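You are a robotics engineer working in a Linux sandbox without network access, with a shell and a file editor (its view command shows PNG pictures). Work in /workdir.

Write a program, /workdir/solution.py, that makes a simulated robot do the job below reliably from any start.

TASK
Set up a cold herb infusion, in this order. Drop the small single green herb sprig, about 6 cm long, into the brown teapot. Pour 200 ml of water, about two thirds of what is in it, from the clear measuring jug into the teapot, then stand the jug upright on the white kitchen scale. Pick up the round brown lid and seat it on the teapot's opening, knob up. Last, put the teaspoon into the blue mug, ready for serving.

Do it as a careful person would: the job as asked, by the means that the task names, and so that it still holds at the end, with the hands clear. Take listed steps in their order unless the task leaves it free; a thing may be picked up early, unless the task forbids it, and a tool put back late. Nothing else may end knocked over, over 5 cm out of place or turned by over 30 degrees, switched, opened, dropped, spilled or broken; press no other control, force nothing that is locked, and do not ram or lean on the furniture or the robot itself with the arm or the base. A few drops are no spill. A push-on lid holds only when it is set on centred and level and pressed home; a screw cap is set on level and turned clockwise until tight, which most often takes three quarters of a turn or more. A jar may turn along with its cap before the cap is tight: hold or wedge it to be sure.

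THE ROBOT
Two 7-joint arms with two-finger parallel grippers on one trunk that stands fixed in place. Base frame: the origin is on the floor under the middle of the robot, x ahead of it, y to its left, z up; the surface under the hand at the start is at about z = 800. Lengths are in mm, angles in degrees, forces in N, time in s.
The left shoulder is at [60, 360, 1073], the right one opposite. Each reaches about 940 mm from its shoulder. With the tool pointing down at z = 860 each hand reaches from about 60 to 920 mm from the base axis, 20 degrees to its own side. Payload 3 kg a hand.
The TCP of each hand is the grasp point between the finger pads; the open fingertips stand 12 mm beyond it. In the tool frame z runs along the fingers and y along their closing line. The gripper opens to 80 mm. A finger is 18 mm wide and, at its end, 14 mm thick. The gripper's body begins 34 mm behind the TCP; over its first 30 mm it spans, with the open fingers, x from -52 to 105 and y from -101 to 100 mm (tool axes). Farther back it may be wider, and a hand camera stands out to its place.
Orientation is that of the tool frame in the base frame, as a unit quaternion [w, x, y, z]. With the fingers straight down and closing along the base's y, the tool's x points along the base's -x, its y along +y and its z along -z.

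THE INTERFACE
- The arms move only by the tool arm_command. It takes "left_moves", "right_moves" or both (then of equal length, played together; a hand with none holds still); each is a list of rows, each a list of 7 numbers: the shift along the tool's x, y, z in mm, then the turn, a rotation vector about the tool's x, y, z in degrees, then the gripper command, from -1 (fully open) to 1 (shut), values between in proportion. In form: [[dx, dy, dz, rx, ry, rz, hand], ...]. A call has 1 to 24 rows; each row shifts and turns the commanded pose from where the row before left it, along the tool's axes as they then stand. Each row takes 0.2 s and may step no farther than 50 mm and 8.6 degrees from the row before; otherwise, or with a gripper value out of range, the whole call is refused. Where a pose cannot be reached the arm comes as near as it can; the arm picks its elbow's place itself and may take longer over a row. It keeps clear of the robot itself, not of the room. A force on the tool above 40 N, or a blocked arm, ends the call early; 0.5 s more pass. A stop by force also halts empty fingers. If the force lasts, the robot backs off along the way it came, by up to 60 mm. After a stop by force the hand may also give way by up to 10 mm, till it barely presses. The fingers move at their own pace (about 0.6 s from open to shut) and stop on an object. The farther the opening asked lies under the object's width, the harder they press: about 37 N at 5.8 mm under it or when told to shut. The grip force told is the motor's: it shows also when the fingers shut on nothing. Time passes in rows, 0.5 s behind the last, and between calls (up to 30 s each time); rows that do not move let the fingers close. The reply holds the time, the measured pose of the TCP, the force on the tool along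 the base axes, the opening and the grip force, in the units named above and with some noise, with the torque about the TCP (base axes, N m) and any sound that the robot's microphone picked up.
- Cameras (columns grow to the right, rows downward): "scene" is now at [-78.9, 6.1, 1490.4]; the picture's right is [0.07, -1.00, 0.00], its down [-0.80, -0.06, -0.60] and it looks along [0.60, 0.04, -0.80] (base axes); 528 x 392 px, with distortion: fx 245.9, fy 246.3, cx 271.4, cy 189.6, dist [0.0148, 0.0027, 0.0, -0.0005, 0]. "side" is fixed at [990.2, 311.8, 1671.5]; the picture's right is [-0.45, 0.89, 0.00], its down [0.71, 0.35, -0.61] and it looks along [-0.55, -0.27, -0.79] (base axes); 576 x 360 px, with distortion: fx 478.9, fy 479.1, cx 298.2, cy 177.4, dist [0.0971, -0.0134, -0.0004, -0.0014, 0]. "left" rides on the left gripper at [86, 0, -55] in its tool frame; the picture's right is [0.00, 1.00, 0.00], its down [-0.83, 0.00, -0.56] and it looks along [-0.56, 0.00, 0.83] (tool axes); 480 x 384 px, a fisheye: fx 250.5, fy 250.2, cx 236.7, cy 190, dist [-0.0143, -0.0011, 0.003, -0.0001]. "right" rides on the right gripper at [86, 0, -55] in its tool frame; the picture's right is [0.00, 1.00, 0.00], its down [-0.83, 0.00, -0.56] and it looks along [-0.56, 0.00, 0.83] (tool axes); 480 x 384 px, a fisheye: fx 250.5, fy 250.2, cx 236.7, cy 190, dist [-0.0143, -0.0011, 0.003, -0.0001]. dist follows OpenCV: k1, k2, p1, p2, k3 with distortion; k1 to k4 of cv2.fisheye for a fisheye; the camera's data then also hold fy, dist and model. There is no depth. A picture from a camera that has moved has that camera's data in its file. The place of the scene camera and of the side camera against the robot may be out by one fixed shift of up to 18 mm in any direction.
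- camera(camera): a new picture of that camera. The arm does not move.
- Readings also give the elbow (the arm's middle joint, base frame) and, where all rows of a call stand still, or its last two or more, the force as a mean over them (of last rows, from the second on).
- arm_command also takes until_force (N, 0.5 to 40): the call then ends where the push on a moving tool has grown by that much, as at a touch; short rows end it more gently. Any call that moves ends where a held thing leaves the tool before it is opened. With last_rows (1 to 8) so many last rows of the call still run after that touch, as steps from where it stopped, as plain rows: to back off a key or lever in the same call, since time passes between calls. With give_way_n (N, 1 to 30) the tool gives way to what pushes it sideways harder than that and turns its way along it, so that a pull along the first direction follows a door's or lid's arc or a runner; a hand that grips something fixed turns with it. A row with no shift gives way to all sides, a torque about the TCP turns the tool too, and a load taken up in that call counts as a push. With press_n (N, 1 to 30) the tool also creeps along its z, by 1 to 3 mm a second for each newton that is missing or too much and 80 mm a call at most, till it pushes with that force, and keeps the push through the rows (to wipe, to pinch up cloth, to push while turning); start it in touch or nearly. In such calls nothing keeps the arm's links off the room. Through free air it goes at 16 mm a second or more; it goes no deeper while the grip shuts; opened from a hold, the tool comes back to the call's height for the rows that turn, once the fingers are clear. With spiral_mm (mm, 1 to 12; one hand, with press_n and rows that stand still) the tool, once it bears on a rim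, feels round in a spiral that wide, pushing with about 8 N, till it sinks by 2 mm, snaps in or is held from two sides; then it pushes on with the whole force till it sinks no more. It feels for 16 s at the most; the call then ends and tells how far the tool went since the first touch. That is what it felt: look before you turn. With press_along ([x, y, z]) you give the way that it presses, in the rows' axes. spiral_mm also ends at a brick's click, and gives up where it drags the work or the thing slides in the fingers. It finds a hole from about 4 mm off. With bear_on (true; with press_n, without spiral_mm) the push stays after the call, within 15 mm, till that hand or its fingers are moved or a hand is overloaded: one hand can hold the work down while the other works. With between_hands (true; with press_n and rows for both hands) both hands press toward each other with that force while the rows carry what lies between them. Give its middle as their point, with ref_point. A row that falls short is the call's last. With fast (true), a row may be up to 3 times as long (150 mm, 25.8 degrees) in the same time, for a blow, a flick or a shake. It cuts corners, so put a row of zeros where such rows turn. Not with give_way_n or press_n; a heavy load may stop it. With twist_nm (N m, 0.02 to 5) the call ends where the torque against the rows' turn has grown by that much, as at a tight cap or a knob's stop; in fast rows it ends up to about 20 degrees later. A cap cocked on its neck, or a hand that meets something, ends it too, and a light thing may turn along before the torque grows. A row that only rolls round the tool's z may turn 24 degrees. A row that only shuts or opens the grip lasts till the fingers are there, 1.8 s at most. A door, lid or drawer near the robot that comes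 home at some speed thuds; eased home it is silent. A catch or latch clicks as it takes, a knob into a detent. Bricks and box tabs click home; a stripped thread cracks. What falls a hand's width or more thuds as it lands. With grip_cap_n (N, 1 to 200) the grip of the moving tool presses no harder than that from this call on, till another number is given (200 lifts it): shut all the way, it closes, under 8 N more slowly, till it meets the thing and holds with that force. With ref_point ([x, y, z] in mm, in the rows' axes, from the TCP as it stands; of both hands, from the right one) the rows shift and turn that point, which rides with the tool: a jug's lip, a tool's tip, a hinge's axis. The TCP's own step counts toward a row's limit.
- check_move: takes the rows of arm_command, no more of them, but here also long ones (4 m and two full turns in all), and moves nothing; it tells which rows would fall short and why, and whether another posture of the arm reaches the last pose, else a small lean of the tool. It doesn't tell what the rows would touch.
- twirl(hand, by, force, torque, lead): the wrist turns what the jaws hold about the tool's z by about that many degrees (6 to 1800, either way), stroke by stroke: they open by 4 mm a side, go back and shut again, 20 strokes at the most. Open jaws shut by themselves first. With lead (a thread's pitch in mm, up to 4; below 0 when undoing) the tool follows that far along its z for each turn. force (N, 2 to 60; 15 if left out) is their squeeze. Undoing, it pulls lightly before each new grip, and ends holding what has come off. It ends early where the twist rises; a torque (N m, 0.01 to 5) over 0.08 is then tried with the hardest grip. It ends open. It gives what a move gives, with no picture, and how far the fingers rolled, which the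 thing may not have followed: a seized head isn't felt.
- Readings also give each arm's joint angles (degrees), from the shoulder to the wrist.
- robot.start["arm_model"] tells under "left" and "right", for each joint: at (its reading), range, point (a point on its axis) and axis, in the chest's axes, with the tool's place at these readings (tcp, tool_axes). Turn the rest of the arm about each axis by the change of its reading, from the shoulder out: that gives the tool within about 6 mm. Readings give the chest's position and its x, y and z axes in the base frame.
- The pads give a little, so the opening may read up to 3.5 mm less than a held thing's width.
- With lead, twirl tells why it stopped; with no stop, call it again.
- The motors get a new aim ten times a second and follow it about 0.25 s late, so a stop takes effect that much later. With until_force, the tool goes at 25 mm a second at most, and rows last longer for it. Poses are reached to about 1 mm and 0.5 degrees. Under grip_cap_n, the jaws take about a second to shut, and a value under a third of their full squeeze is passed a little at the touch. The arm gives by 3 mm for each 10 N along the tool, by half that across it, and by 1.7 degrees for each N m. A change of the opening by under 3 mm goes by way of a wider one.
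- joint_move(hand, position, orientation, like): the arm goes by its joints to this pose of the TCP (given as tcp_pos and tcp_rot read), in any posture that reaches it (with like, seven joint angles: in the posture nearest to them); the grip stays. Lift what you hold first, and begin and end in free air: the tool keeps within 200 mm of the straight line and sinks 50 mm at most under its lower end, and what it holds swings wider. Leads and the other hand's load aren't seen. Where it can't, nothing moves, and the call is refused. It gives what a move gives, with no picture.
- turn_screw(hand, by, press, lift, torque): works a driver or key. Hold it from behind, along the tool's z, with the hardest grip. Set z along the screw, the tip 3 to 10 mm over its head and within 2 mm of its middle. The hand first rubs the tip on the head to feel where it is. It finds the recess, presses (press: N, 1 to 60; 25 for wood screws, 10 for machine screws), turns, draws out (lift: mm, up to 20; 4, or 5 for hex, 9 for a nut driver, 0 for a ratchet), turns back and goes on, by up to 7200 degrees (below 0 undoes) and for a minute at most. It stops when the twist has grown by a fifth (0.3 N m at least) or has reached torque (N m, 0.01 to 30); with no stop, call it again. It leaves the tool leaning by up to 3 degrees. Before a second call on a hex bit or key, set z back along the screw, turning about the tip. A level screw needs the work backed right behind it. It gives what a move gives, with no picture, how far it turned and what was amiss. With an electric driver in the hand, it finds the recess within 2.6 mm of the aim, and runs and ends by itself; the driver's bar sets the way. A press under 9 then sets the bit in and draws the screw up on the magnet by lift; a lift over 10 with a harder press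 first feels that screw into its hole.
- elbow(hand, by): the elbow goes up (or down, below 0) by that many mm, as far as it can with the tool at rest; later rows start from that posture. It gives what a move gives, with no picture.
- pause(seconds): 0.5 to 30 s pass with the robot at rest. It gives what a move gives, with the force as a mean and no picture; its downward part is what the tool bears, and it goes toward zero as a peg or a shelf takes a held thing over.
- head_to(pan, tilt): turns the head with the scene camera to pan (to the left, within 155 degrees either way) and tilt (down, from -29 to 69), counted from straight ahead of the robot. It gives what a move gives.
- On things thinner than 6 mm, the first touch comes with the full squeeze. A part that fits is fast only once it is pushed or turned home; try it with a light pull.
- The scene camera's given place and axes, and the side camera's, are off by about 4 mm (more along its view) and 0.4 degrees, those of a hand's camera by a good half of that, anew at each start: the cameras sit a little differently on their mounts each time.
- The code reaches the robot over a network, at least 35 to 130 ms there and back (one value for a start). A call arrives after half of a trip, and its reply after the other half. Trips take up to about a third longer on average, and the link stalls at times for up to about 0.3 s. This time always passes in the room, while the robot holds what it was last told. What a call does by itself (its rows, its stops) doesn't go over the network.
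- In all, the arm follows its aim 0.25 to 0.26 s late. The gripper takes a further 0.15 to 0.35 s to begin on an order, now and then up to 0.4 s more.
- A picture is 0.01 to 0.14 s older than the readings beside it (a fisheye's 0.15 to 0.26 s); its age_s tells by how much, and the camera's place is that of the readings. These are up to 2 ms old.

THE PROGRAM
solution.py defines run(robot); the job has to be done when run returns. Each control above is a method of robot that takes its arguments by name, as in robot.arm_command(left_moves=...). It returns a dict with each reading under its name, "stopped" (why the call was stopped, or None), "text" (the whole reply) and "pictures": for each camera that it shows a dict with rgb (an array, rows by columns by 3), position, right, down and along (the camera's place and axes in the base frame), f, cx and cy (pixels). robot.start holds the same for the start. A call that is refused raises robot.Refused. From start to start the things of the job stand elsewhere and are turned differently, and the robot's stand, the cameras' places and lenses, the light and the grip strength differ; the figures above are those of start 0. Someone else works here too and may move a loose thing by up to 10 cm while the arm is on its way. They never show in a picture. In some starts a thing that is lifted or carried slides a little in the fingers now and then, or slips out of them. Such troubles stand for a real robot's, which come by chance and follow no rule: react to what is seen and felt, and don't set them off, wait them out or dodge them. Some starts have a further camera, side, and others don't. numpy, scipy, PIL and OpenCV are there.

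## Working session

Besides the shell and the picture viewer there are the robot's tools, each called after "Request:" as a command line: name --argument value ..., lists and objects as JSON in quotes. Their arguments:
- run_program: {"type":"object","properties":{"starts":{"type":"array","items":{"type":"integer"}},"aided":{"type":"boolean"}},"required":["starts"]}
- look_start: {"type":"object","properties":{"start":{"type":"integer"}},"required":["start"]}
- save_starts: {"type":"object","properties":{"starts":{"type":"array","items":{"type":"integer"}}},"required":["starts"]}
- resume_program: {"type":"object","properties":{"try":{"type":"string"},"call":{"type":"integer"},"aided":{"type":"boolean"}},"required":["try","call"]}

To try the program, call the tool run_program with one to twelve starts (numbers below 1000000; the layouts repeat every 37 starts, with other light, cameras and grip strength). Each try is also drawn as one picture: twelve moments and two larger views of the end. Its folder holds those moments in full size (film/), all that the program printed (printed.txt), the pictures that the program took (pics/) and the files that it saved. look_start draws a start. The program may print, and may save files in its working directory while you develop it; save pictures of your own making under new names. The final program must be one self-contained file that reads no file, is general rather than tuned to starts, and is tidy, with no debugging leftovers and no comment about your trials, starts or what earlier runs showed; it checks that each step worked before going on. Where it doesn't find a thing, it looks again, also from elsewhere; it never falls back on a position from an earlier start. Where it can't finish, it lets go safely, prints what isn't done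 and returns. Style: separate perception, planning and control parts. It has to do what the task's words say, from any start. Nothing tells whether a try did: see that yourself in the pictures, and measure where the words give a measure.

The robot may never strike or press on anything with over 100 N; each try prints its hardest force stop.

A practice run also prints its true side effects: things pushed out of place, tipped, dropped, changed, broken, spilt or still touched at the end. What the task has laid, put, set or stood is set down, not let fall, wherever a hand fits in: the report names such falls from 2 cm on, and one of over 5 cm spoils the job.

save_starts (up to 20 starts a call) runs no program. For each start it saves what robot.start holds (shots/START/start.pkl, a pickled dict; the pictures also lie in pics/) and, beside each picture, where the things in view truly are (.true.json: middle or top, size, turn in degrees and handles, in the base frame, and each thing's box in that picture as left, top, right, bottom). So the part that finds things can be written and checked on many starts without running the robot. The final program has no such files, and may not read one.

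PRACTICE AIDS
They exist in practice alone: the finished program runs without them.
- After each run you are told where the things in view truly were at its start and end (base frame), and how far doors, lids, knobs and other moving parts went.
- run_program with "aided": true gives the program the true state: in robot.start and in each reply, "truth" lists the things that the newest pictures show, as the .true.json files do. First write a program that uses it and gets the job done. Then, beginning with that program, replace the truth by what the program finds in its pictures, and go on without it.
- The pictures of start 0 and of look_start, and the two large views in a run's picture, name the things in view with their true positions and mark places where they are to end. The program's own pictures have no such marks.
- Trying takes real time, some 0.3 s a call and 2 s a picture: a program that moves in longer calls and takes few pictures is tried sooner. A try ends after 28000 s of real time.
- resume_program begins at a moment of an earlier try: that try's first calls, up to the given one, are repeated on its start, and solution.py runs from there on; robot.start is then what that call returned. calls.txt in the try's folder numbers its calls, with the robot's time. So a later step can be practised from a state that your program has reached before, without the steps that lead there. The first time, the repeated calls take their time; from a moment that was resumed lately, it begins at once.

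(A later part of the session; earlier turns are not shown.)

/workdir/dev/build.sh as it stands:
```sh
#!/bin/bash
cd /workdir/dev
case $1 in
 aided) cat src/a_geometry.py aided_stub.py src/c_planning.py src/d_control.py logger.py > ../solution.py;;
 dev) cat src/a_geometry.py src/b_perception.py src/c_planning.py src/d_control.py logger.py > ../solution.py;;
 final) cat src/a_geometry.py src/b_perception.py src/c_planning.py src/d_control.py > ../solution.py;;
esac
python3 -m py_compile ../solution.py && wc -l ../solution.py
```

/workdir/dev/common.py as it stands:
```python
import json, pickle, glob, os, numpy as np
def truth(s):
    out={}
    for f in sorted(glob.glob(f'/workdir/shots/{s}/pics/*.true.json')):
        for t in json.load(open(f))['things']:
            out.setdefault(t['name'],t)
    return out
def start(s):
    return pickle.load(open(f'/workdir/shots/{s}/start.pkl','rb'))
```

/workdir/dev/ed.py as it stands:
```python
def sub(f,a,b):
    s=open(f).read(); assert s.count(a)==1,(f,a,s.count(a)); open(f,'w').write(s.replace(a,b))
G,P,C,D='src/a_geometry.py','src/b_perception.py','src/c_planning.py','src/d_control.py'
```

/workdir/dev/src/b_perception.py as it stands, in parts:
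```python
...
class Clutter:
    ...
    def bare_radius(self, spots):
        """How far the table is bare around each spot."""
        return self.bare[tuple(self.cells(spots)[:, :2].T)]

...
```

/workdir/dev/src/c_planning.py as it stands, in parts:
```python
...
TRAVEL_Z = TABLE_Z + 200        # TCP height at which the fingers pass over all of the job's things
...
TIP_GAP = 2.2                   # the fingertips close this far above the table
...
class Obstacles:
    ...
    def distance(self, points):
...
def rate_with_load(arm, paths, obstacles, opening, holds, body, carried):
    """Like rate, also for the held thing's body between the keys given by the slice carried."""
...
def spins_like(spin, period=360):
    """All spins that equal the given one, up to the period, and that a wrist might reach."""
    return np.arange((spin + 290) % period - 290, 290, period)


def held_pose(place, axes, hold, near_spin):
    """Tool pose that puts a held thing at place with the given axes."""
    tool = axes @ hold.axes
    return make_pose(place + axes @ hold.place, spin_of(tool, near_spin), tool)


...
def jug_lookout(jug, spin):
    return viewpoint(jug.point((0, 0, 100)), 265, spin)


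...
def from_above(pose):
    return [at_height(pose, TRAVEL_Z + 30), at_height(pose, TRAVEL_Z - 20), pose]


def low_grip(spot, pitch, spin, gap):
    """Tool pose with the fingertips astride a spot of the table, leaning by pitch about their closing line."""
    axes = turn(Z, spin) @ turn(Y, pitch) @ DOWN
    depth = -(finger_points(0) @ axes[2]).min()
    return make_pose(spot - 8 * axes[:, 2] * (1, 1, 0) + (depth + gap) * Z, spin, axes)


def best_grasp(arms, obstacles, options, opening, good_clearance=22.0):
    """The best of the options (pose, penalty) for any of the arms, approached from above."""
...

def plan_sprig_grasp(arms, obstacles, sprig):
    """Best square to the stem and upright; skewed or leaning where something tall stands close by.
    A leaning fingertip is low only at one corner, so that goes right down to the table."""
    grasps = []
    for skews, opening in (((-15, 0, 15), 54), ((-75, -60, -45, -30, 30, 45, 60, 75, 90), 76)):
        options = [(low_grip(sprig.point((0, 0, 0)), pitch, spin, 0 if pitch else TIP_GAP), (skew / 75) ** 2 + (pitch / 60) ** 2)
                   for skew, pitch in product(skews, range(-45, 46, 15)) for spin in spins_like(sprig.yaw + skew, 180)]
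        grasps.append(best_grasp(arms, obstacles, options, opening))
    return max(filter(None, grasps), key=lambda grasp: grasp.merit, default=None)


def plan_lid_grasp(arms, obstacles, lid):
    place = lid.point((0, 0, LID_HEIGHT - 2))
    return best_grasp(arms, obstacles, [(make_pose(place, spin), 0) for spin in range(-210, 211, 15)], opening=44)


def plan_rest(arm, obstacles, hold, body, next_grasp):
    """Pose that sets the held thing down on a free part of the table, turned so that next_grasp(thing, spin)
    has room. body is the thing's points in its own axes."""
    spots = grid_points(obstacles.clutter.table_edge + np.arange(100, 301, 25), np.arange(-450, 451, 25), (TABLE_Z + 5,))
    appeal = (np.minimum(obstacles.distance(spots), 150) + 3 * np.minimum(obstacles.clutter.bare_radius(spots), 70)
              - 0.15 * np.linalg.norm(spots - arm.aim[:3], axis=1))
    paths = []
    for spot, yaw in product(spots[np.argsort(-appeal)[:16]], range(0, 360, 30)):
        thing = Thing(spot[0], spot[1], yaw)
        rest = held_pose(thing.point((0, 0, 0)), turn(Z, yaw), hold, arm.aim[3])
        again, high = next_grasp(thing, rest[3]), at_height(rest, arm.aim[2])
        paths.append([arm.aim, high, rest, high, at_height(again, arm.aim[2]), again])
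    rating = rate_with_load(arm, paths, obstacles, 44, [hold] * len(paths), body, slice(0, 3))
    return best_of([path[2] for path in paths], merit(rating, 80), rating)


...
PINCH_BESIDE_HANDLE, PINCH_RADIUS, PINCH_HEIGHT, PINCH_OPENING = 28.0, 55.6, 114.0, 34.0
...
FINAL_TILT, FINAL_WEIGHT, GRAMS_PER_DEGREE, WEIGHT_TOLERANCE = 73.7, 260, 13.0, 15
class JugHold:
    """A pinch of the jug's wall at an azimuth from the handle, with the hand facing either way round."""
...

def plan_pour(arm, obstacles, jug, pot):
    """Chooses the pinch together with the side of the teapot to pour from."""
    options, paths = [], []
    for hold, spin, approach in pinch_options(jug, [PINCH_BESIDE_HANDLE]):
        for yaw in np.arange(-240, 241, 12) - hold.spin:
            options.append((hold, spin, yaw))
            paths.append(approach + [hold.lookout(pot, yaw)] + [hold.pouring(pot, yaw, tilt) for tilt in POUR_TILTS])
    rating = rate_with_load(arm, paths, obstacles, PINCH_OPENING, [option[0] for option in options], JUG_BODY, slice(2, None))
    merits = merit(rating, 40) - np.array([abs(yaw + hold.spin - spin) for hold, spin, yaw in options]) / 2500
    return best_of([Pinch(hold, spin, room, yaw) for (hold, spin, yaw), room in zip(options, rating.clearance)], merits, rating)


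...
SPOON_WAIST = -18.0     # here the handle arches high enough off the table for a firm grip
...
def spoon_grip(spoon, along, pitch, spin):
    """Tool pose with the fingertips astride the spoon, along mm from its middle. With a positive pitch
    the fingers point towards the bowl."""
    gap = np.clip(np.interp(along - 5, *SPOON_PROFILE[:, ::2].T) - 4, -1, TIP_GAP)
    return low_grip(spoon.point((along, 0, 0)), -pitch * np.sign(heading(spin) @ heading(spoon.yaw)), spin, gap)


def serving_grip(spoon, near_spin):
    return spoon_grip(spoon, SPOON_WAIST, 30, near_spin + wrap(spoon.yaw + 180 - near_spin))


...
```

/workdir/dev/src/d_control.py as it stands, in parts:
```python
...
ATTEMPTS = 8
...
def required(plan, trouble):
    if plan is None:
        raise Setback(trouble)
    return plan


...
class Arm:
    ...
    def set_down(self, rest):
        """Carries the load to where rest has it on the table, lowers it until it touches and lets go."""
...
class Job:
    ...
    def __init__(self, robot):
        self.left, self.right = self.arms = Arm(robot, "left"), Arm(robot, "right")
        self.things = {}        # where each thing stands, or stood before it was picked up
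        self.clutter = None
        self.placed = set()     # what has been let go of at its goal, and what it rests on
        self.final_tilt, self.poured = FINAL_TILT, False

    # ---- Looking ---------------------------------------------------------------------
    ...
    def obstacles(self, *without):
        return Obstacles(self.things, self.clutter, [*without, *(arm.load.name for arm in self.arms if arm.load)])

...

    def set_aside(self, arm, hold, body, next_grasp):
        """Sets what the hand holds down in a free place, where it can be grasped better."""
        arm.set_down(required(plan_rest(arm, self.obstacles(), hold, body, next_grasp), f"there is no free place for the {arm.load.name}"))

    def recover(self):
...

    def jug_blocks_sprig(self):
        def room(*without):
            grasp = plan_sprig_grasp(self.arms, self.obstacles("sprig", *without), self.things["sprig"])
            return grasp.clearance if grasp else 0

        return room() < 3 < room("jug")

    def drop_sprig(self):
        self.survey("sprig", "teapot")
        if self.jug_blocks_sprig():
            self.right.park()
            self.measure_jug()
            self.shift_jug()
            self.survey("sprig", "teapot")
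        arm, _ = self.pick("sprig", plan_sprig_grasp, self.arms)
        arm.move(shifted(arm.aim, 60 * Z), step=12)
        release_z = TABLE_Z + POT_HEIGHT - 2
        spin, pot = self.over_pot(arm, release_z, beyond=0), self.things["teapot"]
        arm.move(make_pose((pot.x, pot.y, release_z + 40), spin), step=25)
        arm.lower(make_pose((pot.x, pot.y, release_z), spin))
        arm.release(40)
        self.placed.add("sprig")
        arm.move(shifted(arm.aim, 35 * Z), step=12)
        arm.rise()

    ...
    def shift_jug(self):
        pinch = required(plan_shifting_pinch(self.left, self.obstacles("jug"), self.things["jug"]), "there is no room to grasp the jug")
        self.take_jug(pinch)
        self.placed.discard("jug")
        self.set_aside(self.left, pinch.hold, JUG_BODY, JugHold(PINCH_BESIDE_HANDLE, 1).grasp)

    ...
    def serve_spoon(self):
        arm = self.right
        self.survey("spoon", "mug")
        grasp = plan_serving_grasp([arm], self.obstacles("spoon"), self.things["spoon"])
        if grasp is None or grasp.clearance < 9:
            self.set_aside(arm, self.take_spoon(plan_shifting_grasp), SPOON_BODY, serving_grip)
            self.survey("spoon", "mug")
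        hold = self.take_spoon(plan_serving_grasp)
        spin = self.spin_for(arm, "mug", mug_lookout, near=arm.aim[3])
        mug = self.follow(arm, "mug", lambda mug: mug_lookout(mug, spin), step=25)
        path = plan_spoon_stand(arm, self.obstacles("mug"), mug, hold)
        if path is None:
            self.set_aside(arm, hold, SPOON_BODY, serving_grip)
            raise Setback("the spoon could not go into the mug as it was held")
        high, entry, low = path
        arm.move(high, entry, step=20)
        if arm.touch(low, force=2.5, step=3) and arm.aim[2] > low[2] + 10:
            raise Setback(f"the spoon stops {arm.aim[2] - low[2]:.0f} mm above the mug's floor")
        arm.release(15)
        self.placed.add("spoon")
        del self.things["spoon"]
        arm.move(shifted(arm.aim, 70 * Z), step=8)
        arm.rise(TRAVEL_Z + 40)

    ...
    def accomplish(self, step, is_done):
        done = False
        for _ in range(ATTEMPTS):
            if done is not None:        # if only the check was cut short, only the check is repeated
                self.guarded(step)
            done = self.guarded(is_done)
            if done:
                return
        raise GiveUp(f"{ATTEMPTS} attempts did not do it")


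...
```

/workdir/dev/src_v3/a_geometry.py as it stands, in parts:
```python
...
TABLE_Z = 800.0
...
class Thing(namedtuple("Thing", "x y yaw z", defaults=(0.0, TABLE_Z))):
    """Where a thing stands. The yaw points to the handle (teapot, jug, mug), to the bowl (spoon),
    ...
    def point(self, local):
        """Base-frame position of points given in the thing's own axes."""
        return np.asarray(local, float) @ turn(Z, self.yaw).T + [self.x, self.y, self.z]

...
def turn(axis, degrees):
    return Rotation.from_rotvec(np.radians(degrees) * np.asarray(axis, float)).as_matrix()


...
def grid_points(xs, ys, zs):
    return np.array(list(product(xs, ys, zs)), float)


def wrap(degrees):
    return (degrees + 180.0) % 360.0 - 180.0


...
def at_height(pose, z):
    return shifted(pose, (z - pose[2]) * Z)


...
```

```bash
cd /workdir/dev; python3 s3.py '01[3-9]_*' | cut -c1-135 | awk '{print}' | sed 's/_start/_/; s/tilt.*//' 
```

```text
/013_2 19 pitch  -0 skew    0 off [-1. -1.] z813.9>814.0 F0 w26.9 g21 | after [-0. -1.] 806.0 sk-1 
/013_3 19 pitch   0 skew    0 off [1. 0.] z815.1>815.0 F1 w26.4 g35 | after [1. 0.] 806.0 sk0 
/013_4 19 pitch   0 skew   -0 off [0. 1.] z814.2>814.3 F0 w26.5 g36 | after [0. 1.] 806.0 sk-0 
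/013_5 19 pitch   0 skew  171 off [ 91. -22.] z814.6>814.2 F1 w0.0 g21 | after [ 91. -22.] 806.0 sk171 
/013_5 41 pitch  -0 skew  150 off [-0.  0.] z814.1>814.0 F-1 w27.3 g25 | after [-3.  0.] 807.0 sk179 
/013_6 19 pitch   0 skew   30 off [ 0. -0.] z813.5>813.5 F-1 w26.3 g31 | after [12.  0.] 806.0 sk-2 
/013_7 19 pitch   0 skew   -0 off [-0.  0.] z814.2>814.4 F1 w26.4 g39 | after [-0.  0.] 806.0 sk-0 
014_11 19 pitch  -0 skew -165 off [-0. -1.] z814.2>814.4 F-1 w27.4 g34 | after [1. 0.] 807.0 sk171 
014_12 19 pitch   0 skew  -15 off [1. 1.] z814.6>814.7 F0 w26.5 g29 | after [1. 1.] 807.0 sk-5 
014_24 19 pitch  -0 skew  180 off [-0. -0.] z814.6>814.4 F-1 w26.9 g34 | after [-0. -0.] 806.0 sk180 
014_28 19 pitch   0 skew  135 off [-0.  0.] z814.1>814.3 F-0 w25.2 g33 | after [-17.  -0.] 806.0 sk179 
014_29 36 pitch  -0 skew -180 off [-1. -1.] z813.7>813.8 F-1 w27.5 g23 | after [-1. -0.] 806.0 sk-180 
014_36 19 pitch  -0 skew   -0 off [1. 1.] z815.7>815.7 F-0 w26.7 g41 | after [ 1. -0.] 806.0 sk-0 
014_36 41 pitch   0 skew    0 off [ 1. -0.] z813.3>813.4 F-0 w26.8 g43 | after [ 1. -0.] 806.0 sk0 
014_54 19 pitch   0 skew -180 off [1. 1.] z814.1>814.2 F0 w26.8 g25 | after [ 1. -0.] 806.0 sk-180 
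/014_9 19 pitch   0 skew -150 off [-0. -0.] z814.5>814.5 F0 w26.8 g31 | after [12.  0.] 806.0 sk176 
017_29 37 pitch  -0 skew  179 off [ 2. -3.] z813.7>813.3 F0 w27.3 g23 | after [ 1. -0.] 806.0 sk178 
/017_3 37 pitch   0 skew   -1 off [-1.  2.] z813.2>813.3 F0 w26.9 g35 | after [-0. -0.] 806.0 sk-1 
/018_1 37 pitch  -0 skew   12 off [-3. -3.] z813.3>813.7 F-0 w28.0 g21 | after [-3.  0.] 806.0 sk6 
018_12 38 pitch  30 skew  178 off [4. 1.] z817.2>817.2 F0 w26.6 g29 | after [ 4. -0.] 806.0 sk178 
018_17 37 pitch   0 skew  176 off [ 3. -3.] z812.8>813.0 F0 w26.8 g27 | after [ 3. -0.] 806.0 sk177 
018_24 37 pitch  15 skew   -1 off [-3.  3.] z817.9>824.3 F4 w0.1 g24 | after [-8.  6.] 806.0 sk-2 
018_24 85 pitch  15 skew   -0 off [-2.  4.] z816.3>816.3 F0 w26.5 g34 | after [-2. -1.] 806.0 sk-0 
018_28 37 pitch   0 skew  131 off [2. 1.] z813.3>813.4 F0 w26.9 g33 | after [ 4. -1.] 806.0 sk174 
018_29 37 pitch  -0 skew  179 off [ 2. -2.] z812.6>812.6 F1 w27.5 g23 | after [ 2. -0.] 806.0 sk178 
/018_8 37 pitch  -0 skew  178 off [ 5. -0.] z813.8>813.9 F1 w27.1 g22 | after [4. 1.] 806.0 sk178 
/018_9 37 pitch  15 skew  151 off [49. 14.] z816.8>816.8 F0 w0.0 g24 | after [49. 14.] 806.0 sk151 
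/018_9 85 pitch  -0 skew  179 off [ 2. -3.] z813.7>813.7 F-0 w27.0 g31 | after [2. 0.] 806.0 sk179 
/019_1 37 pitch   0 skew   12 off [-3. -3.] z814.0>814.3 F-0 w27.7 g21 | after [-4.  0.] 806.0 sk6 
019_12 38 pitch  30 skew  177 off [3. 1.] z817.8>817.8 F-0 w27.1 g29 | after [ 3. -0.] 806.0 sk177 
019_16 37 pitch -15 skew  119 off [ 2. -4.] z816.5>823.1 F16 w0.3 g22 | after [  5. -13.] 806.0 sk127 
019_16 88 pitch  15 skew  178 off [ 3. -3.] z817.2>822.3 F11 w0.1 g21 | after [ 0. -9.] 806.0 sk-144 
019_16 139 pitch  15 skew  -16 off [-1.  3.] z816.4>816.6 F-0 w27.4 g28 | after [-2.  0.] 806.0 sk-6 
019_19 37 pitch  -0 skew -179 off [ 6. -3.] z813.1>813.1 F1 w26.7 g39 | after [6. 0.] 806.0 sk-179 
019_26 81 pitch  15 skew   41 off [-0. -1.] z815.5>815.6 F0 w27.1 g38 | after [-4.  0.] 806.0 sk-7 
019_28 37 pitch  30 skew -139 off [4. 1.] z816.7>816.7 F-0 w27.7 g33 | after [9. 0.] 806.0 sk-170 
019_29 37 pitch   0 skew  179 off [ 3. -2.] z813.3>813.4 F0 w27.4 g22 | after [3. 0.] 806.0 sk178 
019_31 37 pitch  -0 skew  178 off [ 6. -2.] z813.5>813.6 F0 w26.8 g29 | after [6. 0.] 806.0 sk178 
019_32 37 pitch  -0 skew  176 off [6. 0.] z814.5>814.5 F-0 w26.8 g31 | after [ 5. -1.] 806.0 sk176 
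019_35 37 pitch   0 skew  172 off [ 2. -0.] z813.5>813.6 F1 w27.5 g21 | after [ 2. -0.] 806.0 sk173 
```

```bash
cd /workdir/dev; cat > e2.py <<'E'
exec(open('ed.py').read())
s=open(C).read()
a=s.index("def plan_sprig_grasp("); b=s.index("def plan_lid_grasp(")
s=s[:a]+'''def plan_sprig_grasp(arms, obstacles, sprig):
    """Best upright and square to the stem. Leaning fingertips are low only at one corner and may climb onto
    a leaf, and fingers that shut nearly along the stem may flick it away: these are for tight places."""
    grasps = []
    for skews, opening in (((-15, 0, 15), 54), ((-75, -60, -45, -30, 30, 45, 60, 75, 90), 76)):
        options = [(low_grip(sprig.point((0, 0, 0)), pitch, spin, 0 if pitch else TIP_GAP),
                    (skew / 70) ** 2 + (abs(skew) > 45) + 0.7 * (pitch != 0) + (pitch / 120) ** 2)
                   for skew, pitch in product(skews, range(-45, 46, 15)) for spin in spins_like(sprig.yaw + skew, 180)]
        grasps.append(best_grasp(arms, obstacles, options, opening))
    return max(filter(None, grasps), key=lambda grasp: grasp.merit, default=None)


'''+s[b:]
open(C,'w').write(s)
s=open(D).read()
a=s.index("    def jug_blocks_sprig("); b=s.index("    def drop_sprig(")
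s=s[:a]+'''    def jug_blocks_sprig(self):
        """Whether the full jug leaves no grasp of the sprig, or only a poor one that keeps failing."""
        def best_merit(*without):
            grasp = plan_sprig_grasp(self.arms, self.obstacles("sprig", *without), self.things["sprig"])
            return grasp.merit if grasp else -np.inf

        crowded = best_merit()
        return (crowded == -np.inf or self.attempt >= 3) and best_merit("jug") > crowded + 0.5

'''+s[b:]
open(D,'w').write(s)
sub(D,'''        self.final_tilt, self.poured = FINAL_TILT, False
''','''        self.attempt = 0        # how often the present step has failed
        self.final_tilt, self.poured = FINAL_TILT, False
''')
sub(D,"        for _ in range(ATTEMPTS):\n","        for self.attempt in range(ATTEMPTS):\n")
E
python3 e2.py && ./build.sh dev && timeout 560 python3 mock.py 1 2>&1 | tail -25 | cut -c1-200
```

```text
1662 ../solution.py
12/1 spri 9|pour 38|lid_ 54|serv 32
13/1 spri 7|pour 38|lid_ 59|serv 16
14/1 spri 51|pour 37|lid_ 28|serv 25
15/1 spri 9|pour 38|lid_ 25|serv None|shif 18|serv 56
16/1 spri 22|pour 38|lid_ 25|serv 15
17/1 spri 30|pour 25|lid_ 16|serv None|shif 11|serv 62
18/1 spri 28|pour 38|lid_ 21|serv 16
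19/1 spri 44|pour 38|lid_ 31|serv None|shif 16|serv 26
20/1 spri 28|pour 38|lid_ 35|serv None|shif 15|serv 32
21/1 spri 4|pour 38|lid_ 12|serv 16
22/1 spri 12|pour 23|lid_ 15|serv 35
23/1 spri 15|pour 38|lid_ 18|serv 25
24/1 spri 30|pour 35|lid_ 17|serv 18
25/1 spri 10|pour 35|lid_ 32|serv 7|shif 21|serv 57
26/1 spri 2|pour 38|lid_ 22|serv 26
27/1 spri 9|pour 20|lid_ 18|serv None|shif 13|serv 28|serv 27
28/1 spri None|spri 10|shif 72|spri None|Setback: there is no room to grasp the sprig.|pour 38|lid_ 12|serv 2|shif 12|serv 36
29/1 spri 19|pour 38|lid_ 5|serv 31
30/1 spri 20|pour 34|lid_ 28|serv 52
31/1 spri 63|pour 38|lid_ 21|serv None|shif 17|serv 9
32/1 spri 6|pour 38|lid_ 26|serv 21
33/1 spri 47|pour 32|lid_ 21|serv 7|shif 17|serv 62
34/1 spri 22|pour 12|shif 52|LIMIT -67 ['pour_water', 'find_pinch', 'measure_jug', 'move', 'play']|pour None|Setback: there is no way to pour from where the jug stands.|LIMIT -67 ['pour_water', 'find_
35/1 spri 30|pour 6|shif 60|pour 38|lid_ 21|serv None|shif 14|serv 15
36/1 spri 11|pour 38|lid_ 7|serv None|shif 19|serv 55
```

```bash
cd /workdir/dev; cat mock.py; timeout 500 python3 mock.py 1 28 34 2>&1 | cut -c1-1500
```

```text
import sys,pickle,os,copy,multiprocessing as mp
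os.environ['OMP_NUM_THREADS']='1';os.environ['OPENBLAS_NUM_THREADS']='1'
exec(open('ds.py').read()); exec(open('src/d_control.py').read())
from common import truth,start
if not os.path.exists('cl.pkl'):
    run_,L=next(logs('016_start29')); Ps=[pic(d) for d in L[:8]]; T=true(L[7]); C=Clutter(Ps,T); C.bare=np.full_like(C.bare,100); pickle.dump((C.__dict__,tuple(T['scale'])),open('cl.pkl','wb'))
CD,CS=pickle.load(open('cl.pkl','rb')); RealClutter=Clutter
def things_of(t):
    def th(n,off=0,dy=0,key='centre'):
        x=t[n];p=np.array(x[key][:2])+off*heading(x['yaw']+dy)[:2];return Thing(p[0],p[1],x['yaw']+dy)
    return dict(teapot=th('teapot',3.5),jug=th('measuring jug',-14.5),lid=th('teapot lid'),mug=th('mug',-19),scale=th('kitchen scale pan',-18,90,'top'),sprig=th('marjoram sprig'),spoon=th('teaspoon'))
class Robot:
    class Refused(Exception): pass
    def __init__(s,n):
        s.start=st=start(n); s.T=things_of(truth(n)); s.r=dict(st,stopped=None); s.held={}; s.calls=0; s.minm=99
        s.ch={k:Chain(st['arm_model'][k],np.array(st['chest position']),np.array(st['chest axes'])) for k in('left','right')}
    def pose(s,k):
        w,x,y,z=s.r[k+'_tcp_rot']; return np.array(s.r[k+'_tcp_pos'],float),Rotation.from_quat([x,y,z,w]).as_matrix()
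    def put(s,k,p,A):
        x,y,z,w=Rotation.from_matrix(A).as_quat(); s.r[k+'_tcp_pos']=list(p); s.r[k+'_tcp_rot']=[w,x,y,z]
    def arm_command(s,left_moves=None,right_moves=None,until_force=None):
        s.calls+=1; k='left' if left_moves else 'right'; rows=np.array(left_moves or right_moves); p,A=s.pose(k); P=[]; s.r=dict(s.r,stopped=None)
        assert len(rows)<=24 and np.linalg.norm(rows[:,:3],axis=1).max()<=50 and np.linalg.norm(rows[:,3:6],axis=1).max()<=8.6,rows
        for r in rows: p=p+A@r[:3]; A=A@Rotation.from_rotvec(r[3:6],degrees=True).as_matrix(); P.append(make_pose(p,spin_of(A,0),A))
        m,_,j=s.ch[k].follow(s.r[k+'_joint angles'],np.array([P])); s.r[k+'_joint angles']=list(j[0]); s.put(k,p,A)
        if m[0]<0.5 and sys._getframe(2).f_code.co_name!='go_home': print('LIMIT',round(m[0]),[f.name for f in __import__('traceback').extract_stack()[-6:-1]])
        w=(1-rows[-1,6])*40
        if w==0:
            if k not in s.held:
                n=min(GRIP_WIDTHS,key=lambda n:np.linalg.norm(s.T[n].point((50,0,114) if n=='jug' else (0,0,10))-p)); t=s.T[n]; s.held[k]=n,A.T@(t.point((0,0,0))-p),A.T@turn(Z,t.yaw)
            w={'sprig':10,'jug':4,'lid':18,'spoon':6}[s.held[k][0]]
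        elif k in s.held:
            n,o,B=s.held.pop(k); q=p+A@o; B=A@B; s.T[n]=Thing(q[0],q[1],np.degrees(np.arctan2(B[1,0],B[0,0])))
        s.r[k+'_grip_width']=w
        if until_force and sys._getframe(2).f_code.co_name=='touch' and len(rows)<24: s.r['stopped']='touch'
        return s.r
    def pause(s,seconds): s.calls+=1; s.r=dict(s.r,stopped=None); return s.r
    def camera(s,camera): s.calls+=1; return dict(pictures={camera:None})
    def joint_move(s,hand,position,orientation,like):
        s.r=dict(s.r,stopped=None); s.r[hand+'_tcp_pos']=position; s.r[hand+'_tcp_rot']=orientation; s.r[hand+'_joint angles']=like; return s.r
def one(n):
    global print,locate,Picture,StereoPair,Clutter,lid_slip,sprig_is_in,mouth_is_shut,spoon_is_in,read_scale
    out=[]; print=lambda *a:out.append(' '.join(map(str,a)))
    n,seed=n; R=Robot(n); Picture=lambda d,pose,o:type('P',(),dict(position=pose[:3])); StereoPair=lambda *a:None; sc=R.T['scale']
    if seed:
        rng=np.random.default_rng([n,seed]); cl0=RealClutter.__new__(RealClutter); cl0.__dict__.update(CD); o=np.array([sc.x-CS[0],sc.y-CS[1]]); cl0.AREA=tuple(np.array(RealClutter.AREA)+np.repeat(o,2))
        for name in MOVE:
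            for _ in range(50):
                t=R.T[name]; d=rng.uniform(40,100)*heading(rng.uniform(0,360)); t=Thing(t.x+d[0],t.y+d[1],t.yaw+rng.uniform(-20,20)); B=np.array(BULK[name],float); c=t.point(B[:,:3]*(1,1,0)+5*Z)
                if (Obstacles(R.T,cl0,[name]).distance(c)-B[:,2]).min()>5 and (c[:,0]-B[:,2]).min()>CD['table_edge']+o[0]: R.T[name]=t; break
    locate=lambda name,p,near=None:R.T[name]
    def Clutter(p,t):
        c=RealClutter.__new__(RealClutter); c.__dict__.update(CD); o=np.array([sc.x-CS[0],sc.y-CS[1]]); c.AREA=tuple(np.array(RealClutter.AREA)+np.repeat(o,2)); c.table_edge+=o[0]; return c
    lid_slip=lambda p,h:np.zeros(3); globals()["jug_slide"]=lambda *a:0; sprig_is_in=mouth_is_shut=spoon_is_in=lambda *a:True; read_scale=lambda *a:260
    saved={}
    def wrapf(name,show):
        f=saved[name]=globals()[name]
        def g(*a,**k):
            t0=time.time(); r=f(*a,**k); print(name[5:9],show(r) if r is not None else None,*(['%.0fs'%(time.time()-t0)]*(time.time()-t0>8))); return r
        globals()[name]=g
    for nm in('plan_pour','plan_shifting_pinch','plan_sprig_grasp','plan_lid_grasp','plan_serving_grasp','plan_shifting_grasp'): wrapf(nm,lambda r:'%.0f'%r.clearance)
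    try: run(R)
    except Exception: print(__import__('traceback').format_exc()[-100:])
    globals().update(saved)
    o=[x for i,x in enumerate(out) if not(i and x==out[i-1]) and not x.startswith(('The scale shows','All four'))]
    return '%2d/%d '%(n,seed)+'|'.join(o)[:330]
MOVE=os.environ.get('MOVE','sprig,lid,spoon,jug').split(',')
if __name__=='__main__':
    seed=int(sys.argv[1]); ns=[int(a) for a in sys.argv[2:]] or range(37)
    with mp.Pool(os.cpu_count()) as p:
        for r in p.imap(one,[(n,seed) for n in ns]): sys.stdout.write(r+'\n'); sys.stdout.flush()
28/1 spri None|spri 10|shif 72|spri None|Setback: there is no room to grasp the sprig.|pour 38|lid_ 12|serv 2|shif 12|serv 36
34/1 spri 22|pour 12|shif 52|LIMIT -67 ['pour_water', 'find_pinch', 'measure_jug', 'move', 'play']|pour None|Setback: there is no way to pour from where the jug stands.|LIMIT -67 ['pour_water', 'find_pinch', 'measure_jug', 'move', 'play']|pour None|shif None|Setback: there is no room to grasp the jug.|LIMIT -67 ['pour_water', 'find_p
```

```bash
cd /workdir/dev; sed -i "s/    try: run(R)/    wrapf('plan_rest',lambda r:str(np.round(r[[0,1,3]]).astype(int)))\n    if os.environ.get('V'): sys.stdout.write(str({k:tuple(int(x) for x in v[:3]) for k,v in R.T.items()})+'\\\\n')\n    try: run(R)/" mock.py; V=1 timeout 500 python3 mock.py 1 28 34 35 2>&1 | cut -c1-260
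```

```text
28/1 spri None|spri 10|shif 72|rest [577 222 -60]|spri None|Setback: there is no room to grasp the sprig.|pour 38|lid_ 12|serv 2|shif 12|rest [ 528 -123  120]|serv 36
34/1 spri 22|pour 12|shif 52|rest [ 606 -150  -90]|LIMIT -67 ['pour_water', 'find_pinch', 'measure_jug', 'move', 'play']|pour None|Setback: there is no way to pour from where the jug stands.|LIMIT -67 ['pour_water', 'find_pinch', 'measure_jug', 'move', 'play']
35/1 spri 30|pour 6|shif 60|rest [550 231   0]|pour 38|lid_ 21|serv None|shif 14|rest [ 644 -214  -45]|serv 15
{'teapot': (699, 0, 0), 'jug': (694, 139, 31), 'lid': (531, 161, -86), 'mug': (662, -299, -24), 'scale': (560, 400, 0), 'sprig': (531, 274, 141), 'spoon': (503, -325, 28)}
```

```bash
cd /workdir/dev; grep -h "plan_rest" ../runs/01[3-9]_*/out.txt | cut -c12-40 | tr '\n' ';'; cat > e3.py <<'E'
exec(open('ed.py').read())
s=open(C).read()
a=s.index("def plan_rest("); b=s.index("    rating = rate_with_load(arm, paths, obstacles, 44,")
s=s[:a]+'''def plan_rest(arm, obstacles, hold, body, next_path, away_from=None):
    """Pose that sets the held thing down on a free part of the arm's side of the table, turned so that
    next_path(thing, spin) has room. body is the thing's points in its own axes."""
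    side = np.sign(arm.home[1])
    spots = grid_points(obstacles.clutter.table_edge + np.arange(100, 301, 25), side * np.arange(-75, 451, 25), (TABLE_Z + 5,))
    appeal = (np.minimum(obstacles.distance(spots), 150) + 3 * np.minimum(obstacles.clutter.bare_radius(spots), 70)
              - 0.15 * np.linalg.norm(spots - arm.aim[:3], axis=1))
    if away_from:
        appeal += 3 * np.minimum(np.linalg.norm(spots - away_from.point((0, 0, 0)), axis=1), 200)
    paths = []
    for spot, yaw in product(spots[np.argsort(-appeal)[:16]], range(0, 360, 30)):
        thing = Thing(spot[0], spot[1], yaw)
        rest = held_pose(thing.point((0, 0, 0)), turn(Z, yaw), hold, arm.aim[3])
        high = at_height(rest, arm.aim[2])
        paths.append([arm.aim, high, rest, high, *next_path(thing, rest[3])])
'''+s[b:]
open(C,'w').write(s)
sub(C,'''def plan_pour(arm, obstacles, jug, pot):
''','''def pinch_path(jug, near_spin):
    """Path that measures the jug from both sides and then pinches it beside the handle."""
    grasp = JugHold(PINCH_BESIDE_HANDLE, 1).grasp(jug, near_spin)
    return [jug_lookout(jug, -90), jug_lookout(jug, 90), at_height(grasp, TRAVEL_Z + 60), grasp]


def plan_pour(arm, obstacles, jug, pot):
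''')
sub(C,'''def serving_grip(spoon, near_spin):
    return spoon_grip(spoon, SPOON_WAIST, 30, near_spin + wrap(spoon.yaw + 180 - near_spin))
''','''def serving_path(spoon, near_spin):
    """Path to the best grasp for standing the spoon in the mug."""
    return from_above(spoon_grip(spoon, SPOON_WAIST, 30, near_spin + wrap(spoon.yaw + 180 - near_spin)))
''')
sub(D,'''    def set_aside(self, arm, hold, body, next_grasp):
        """Sets what the hand holds down in a free place, where it can be grasped better."""
        arm.set_down(required(plan_rest(arm, self.obstacles(), hold, body, next_grasp), f"there is no free place for the {arm.load.name}"))
''','''    def set_aside(self, arm, hold, body, next_path):
        """Sets what the hand holds down in a free place, where it can be grasped better and leaves room at the sprig."""
        rest = plan_rest(arm, self.obstacles(), hold, body, next_path, away_from=self.things.get("sprig"))
        arm.set_down(required(rest, f"there is no free place for the {arm.load.name}"))
''')
sub(D,"JUG_BODY, JugHold(PINCH_BESIDE_HANDLE, 1).grasp)","JUG_BODY, pinch_path)")
s=open(D).read(); s=s.replace("SPOON_BODY, serving_grip)","SPOON_BODY, serving_path)"); open(D,'w').write(s)
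E
python3 e3.py && ./build.sh dev && timeout 500 python3 mock.py 1 28 34 35 15 17 19 2>&1 | cut -c1-260
```

```text
 [448. 297. 914.  -0.  -4.  -; [ 599. -364.  816.  120.   -; [ 456. -160.  814.  151.   -; [ 676. -509.  813.   90.    ; [449. 297. 914.  -0.  -4.  -; [451. 194. 816. 119.   0.  1; [ 517. -287.  816.   60.    ; [438. 200. 816. 195.   0.  3; [449. 306. 914.  -0.  -4.  -; [ 661. -276.  815.   -1.    ; [ 626. -189.  818. -120.    ;1673 ../solution.py
28/1 spri None|spri 10|shif 72|rest [577 247 -60]|spri 7|pour 38|lid_ 12|serv 2|shif 12|rest [ 528 -123  120]|serv 36
34/1 spri 22|pour 12|shif 52|rest [678 223 -30]|pour 30|lid_ 51|serv 48
35/1 spri 30|pour 6|shif 60|rest [550 231   0]|pour 38|lid_ 21|serv None|shif 14|rest [ 644 -214  -45]|serv 15
15/1 spri 9|pour 38|lid_ 25|serv None|shif 18|rest [467  89 -45]|serv 50
17/1 spri 30|pour 25|lid_ 16|serv None|shif 11|rest [ 560 -341  -15]|serv 19
19/1 spri 44|pour 38|lid_ 31|serv None|shif 16|rest [ 648 -310   60]|serv 16
```

```bash
cd /workdir/dev; cp -r src src_v4; (for s in 0 2 3; do python3 mock.py $s; done > /tmp/mock_all.txt 2>&1 &)
```

```text
(no output)
```

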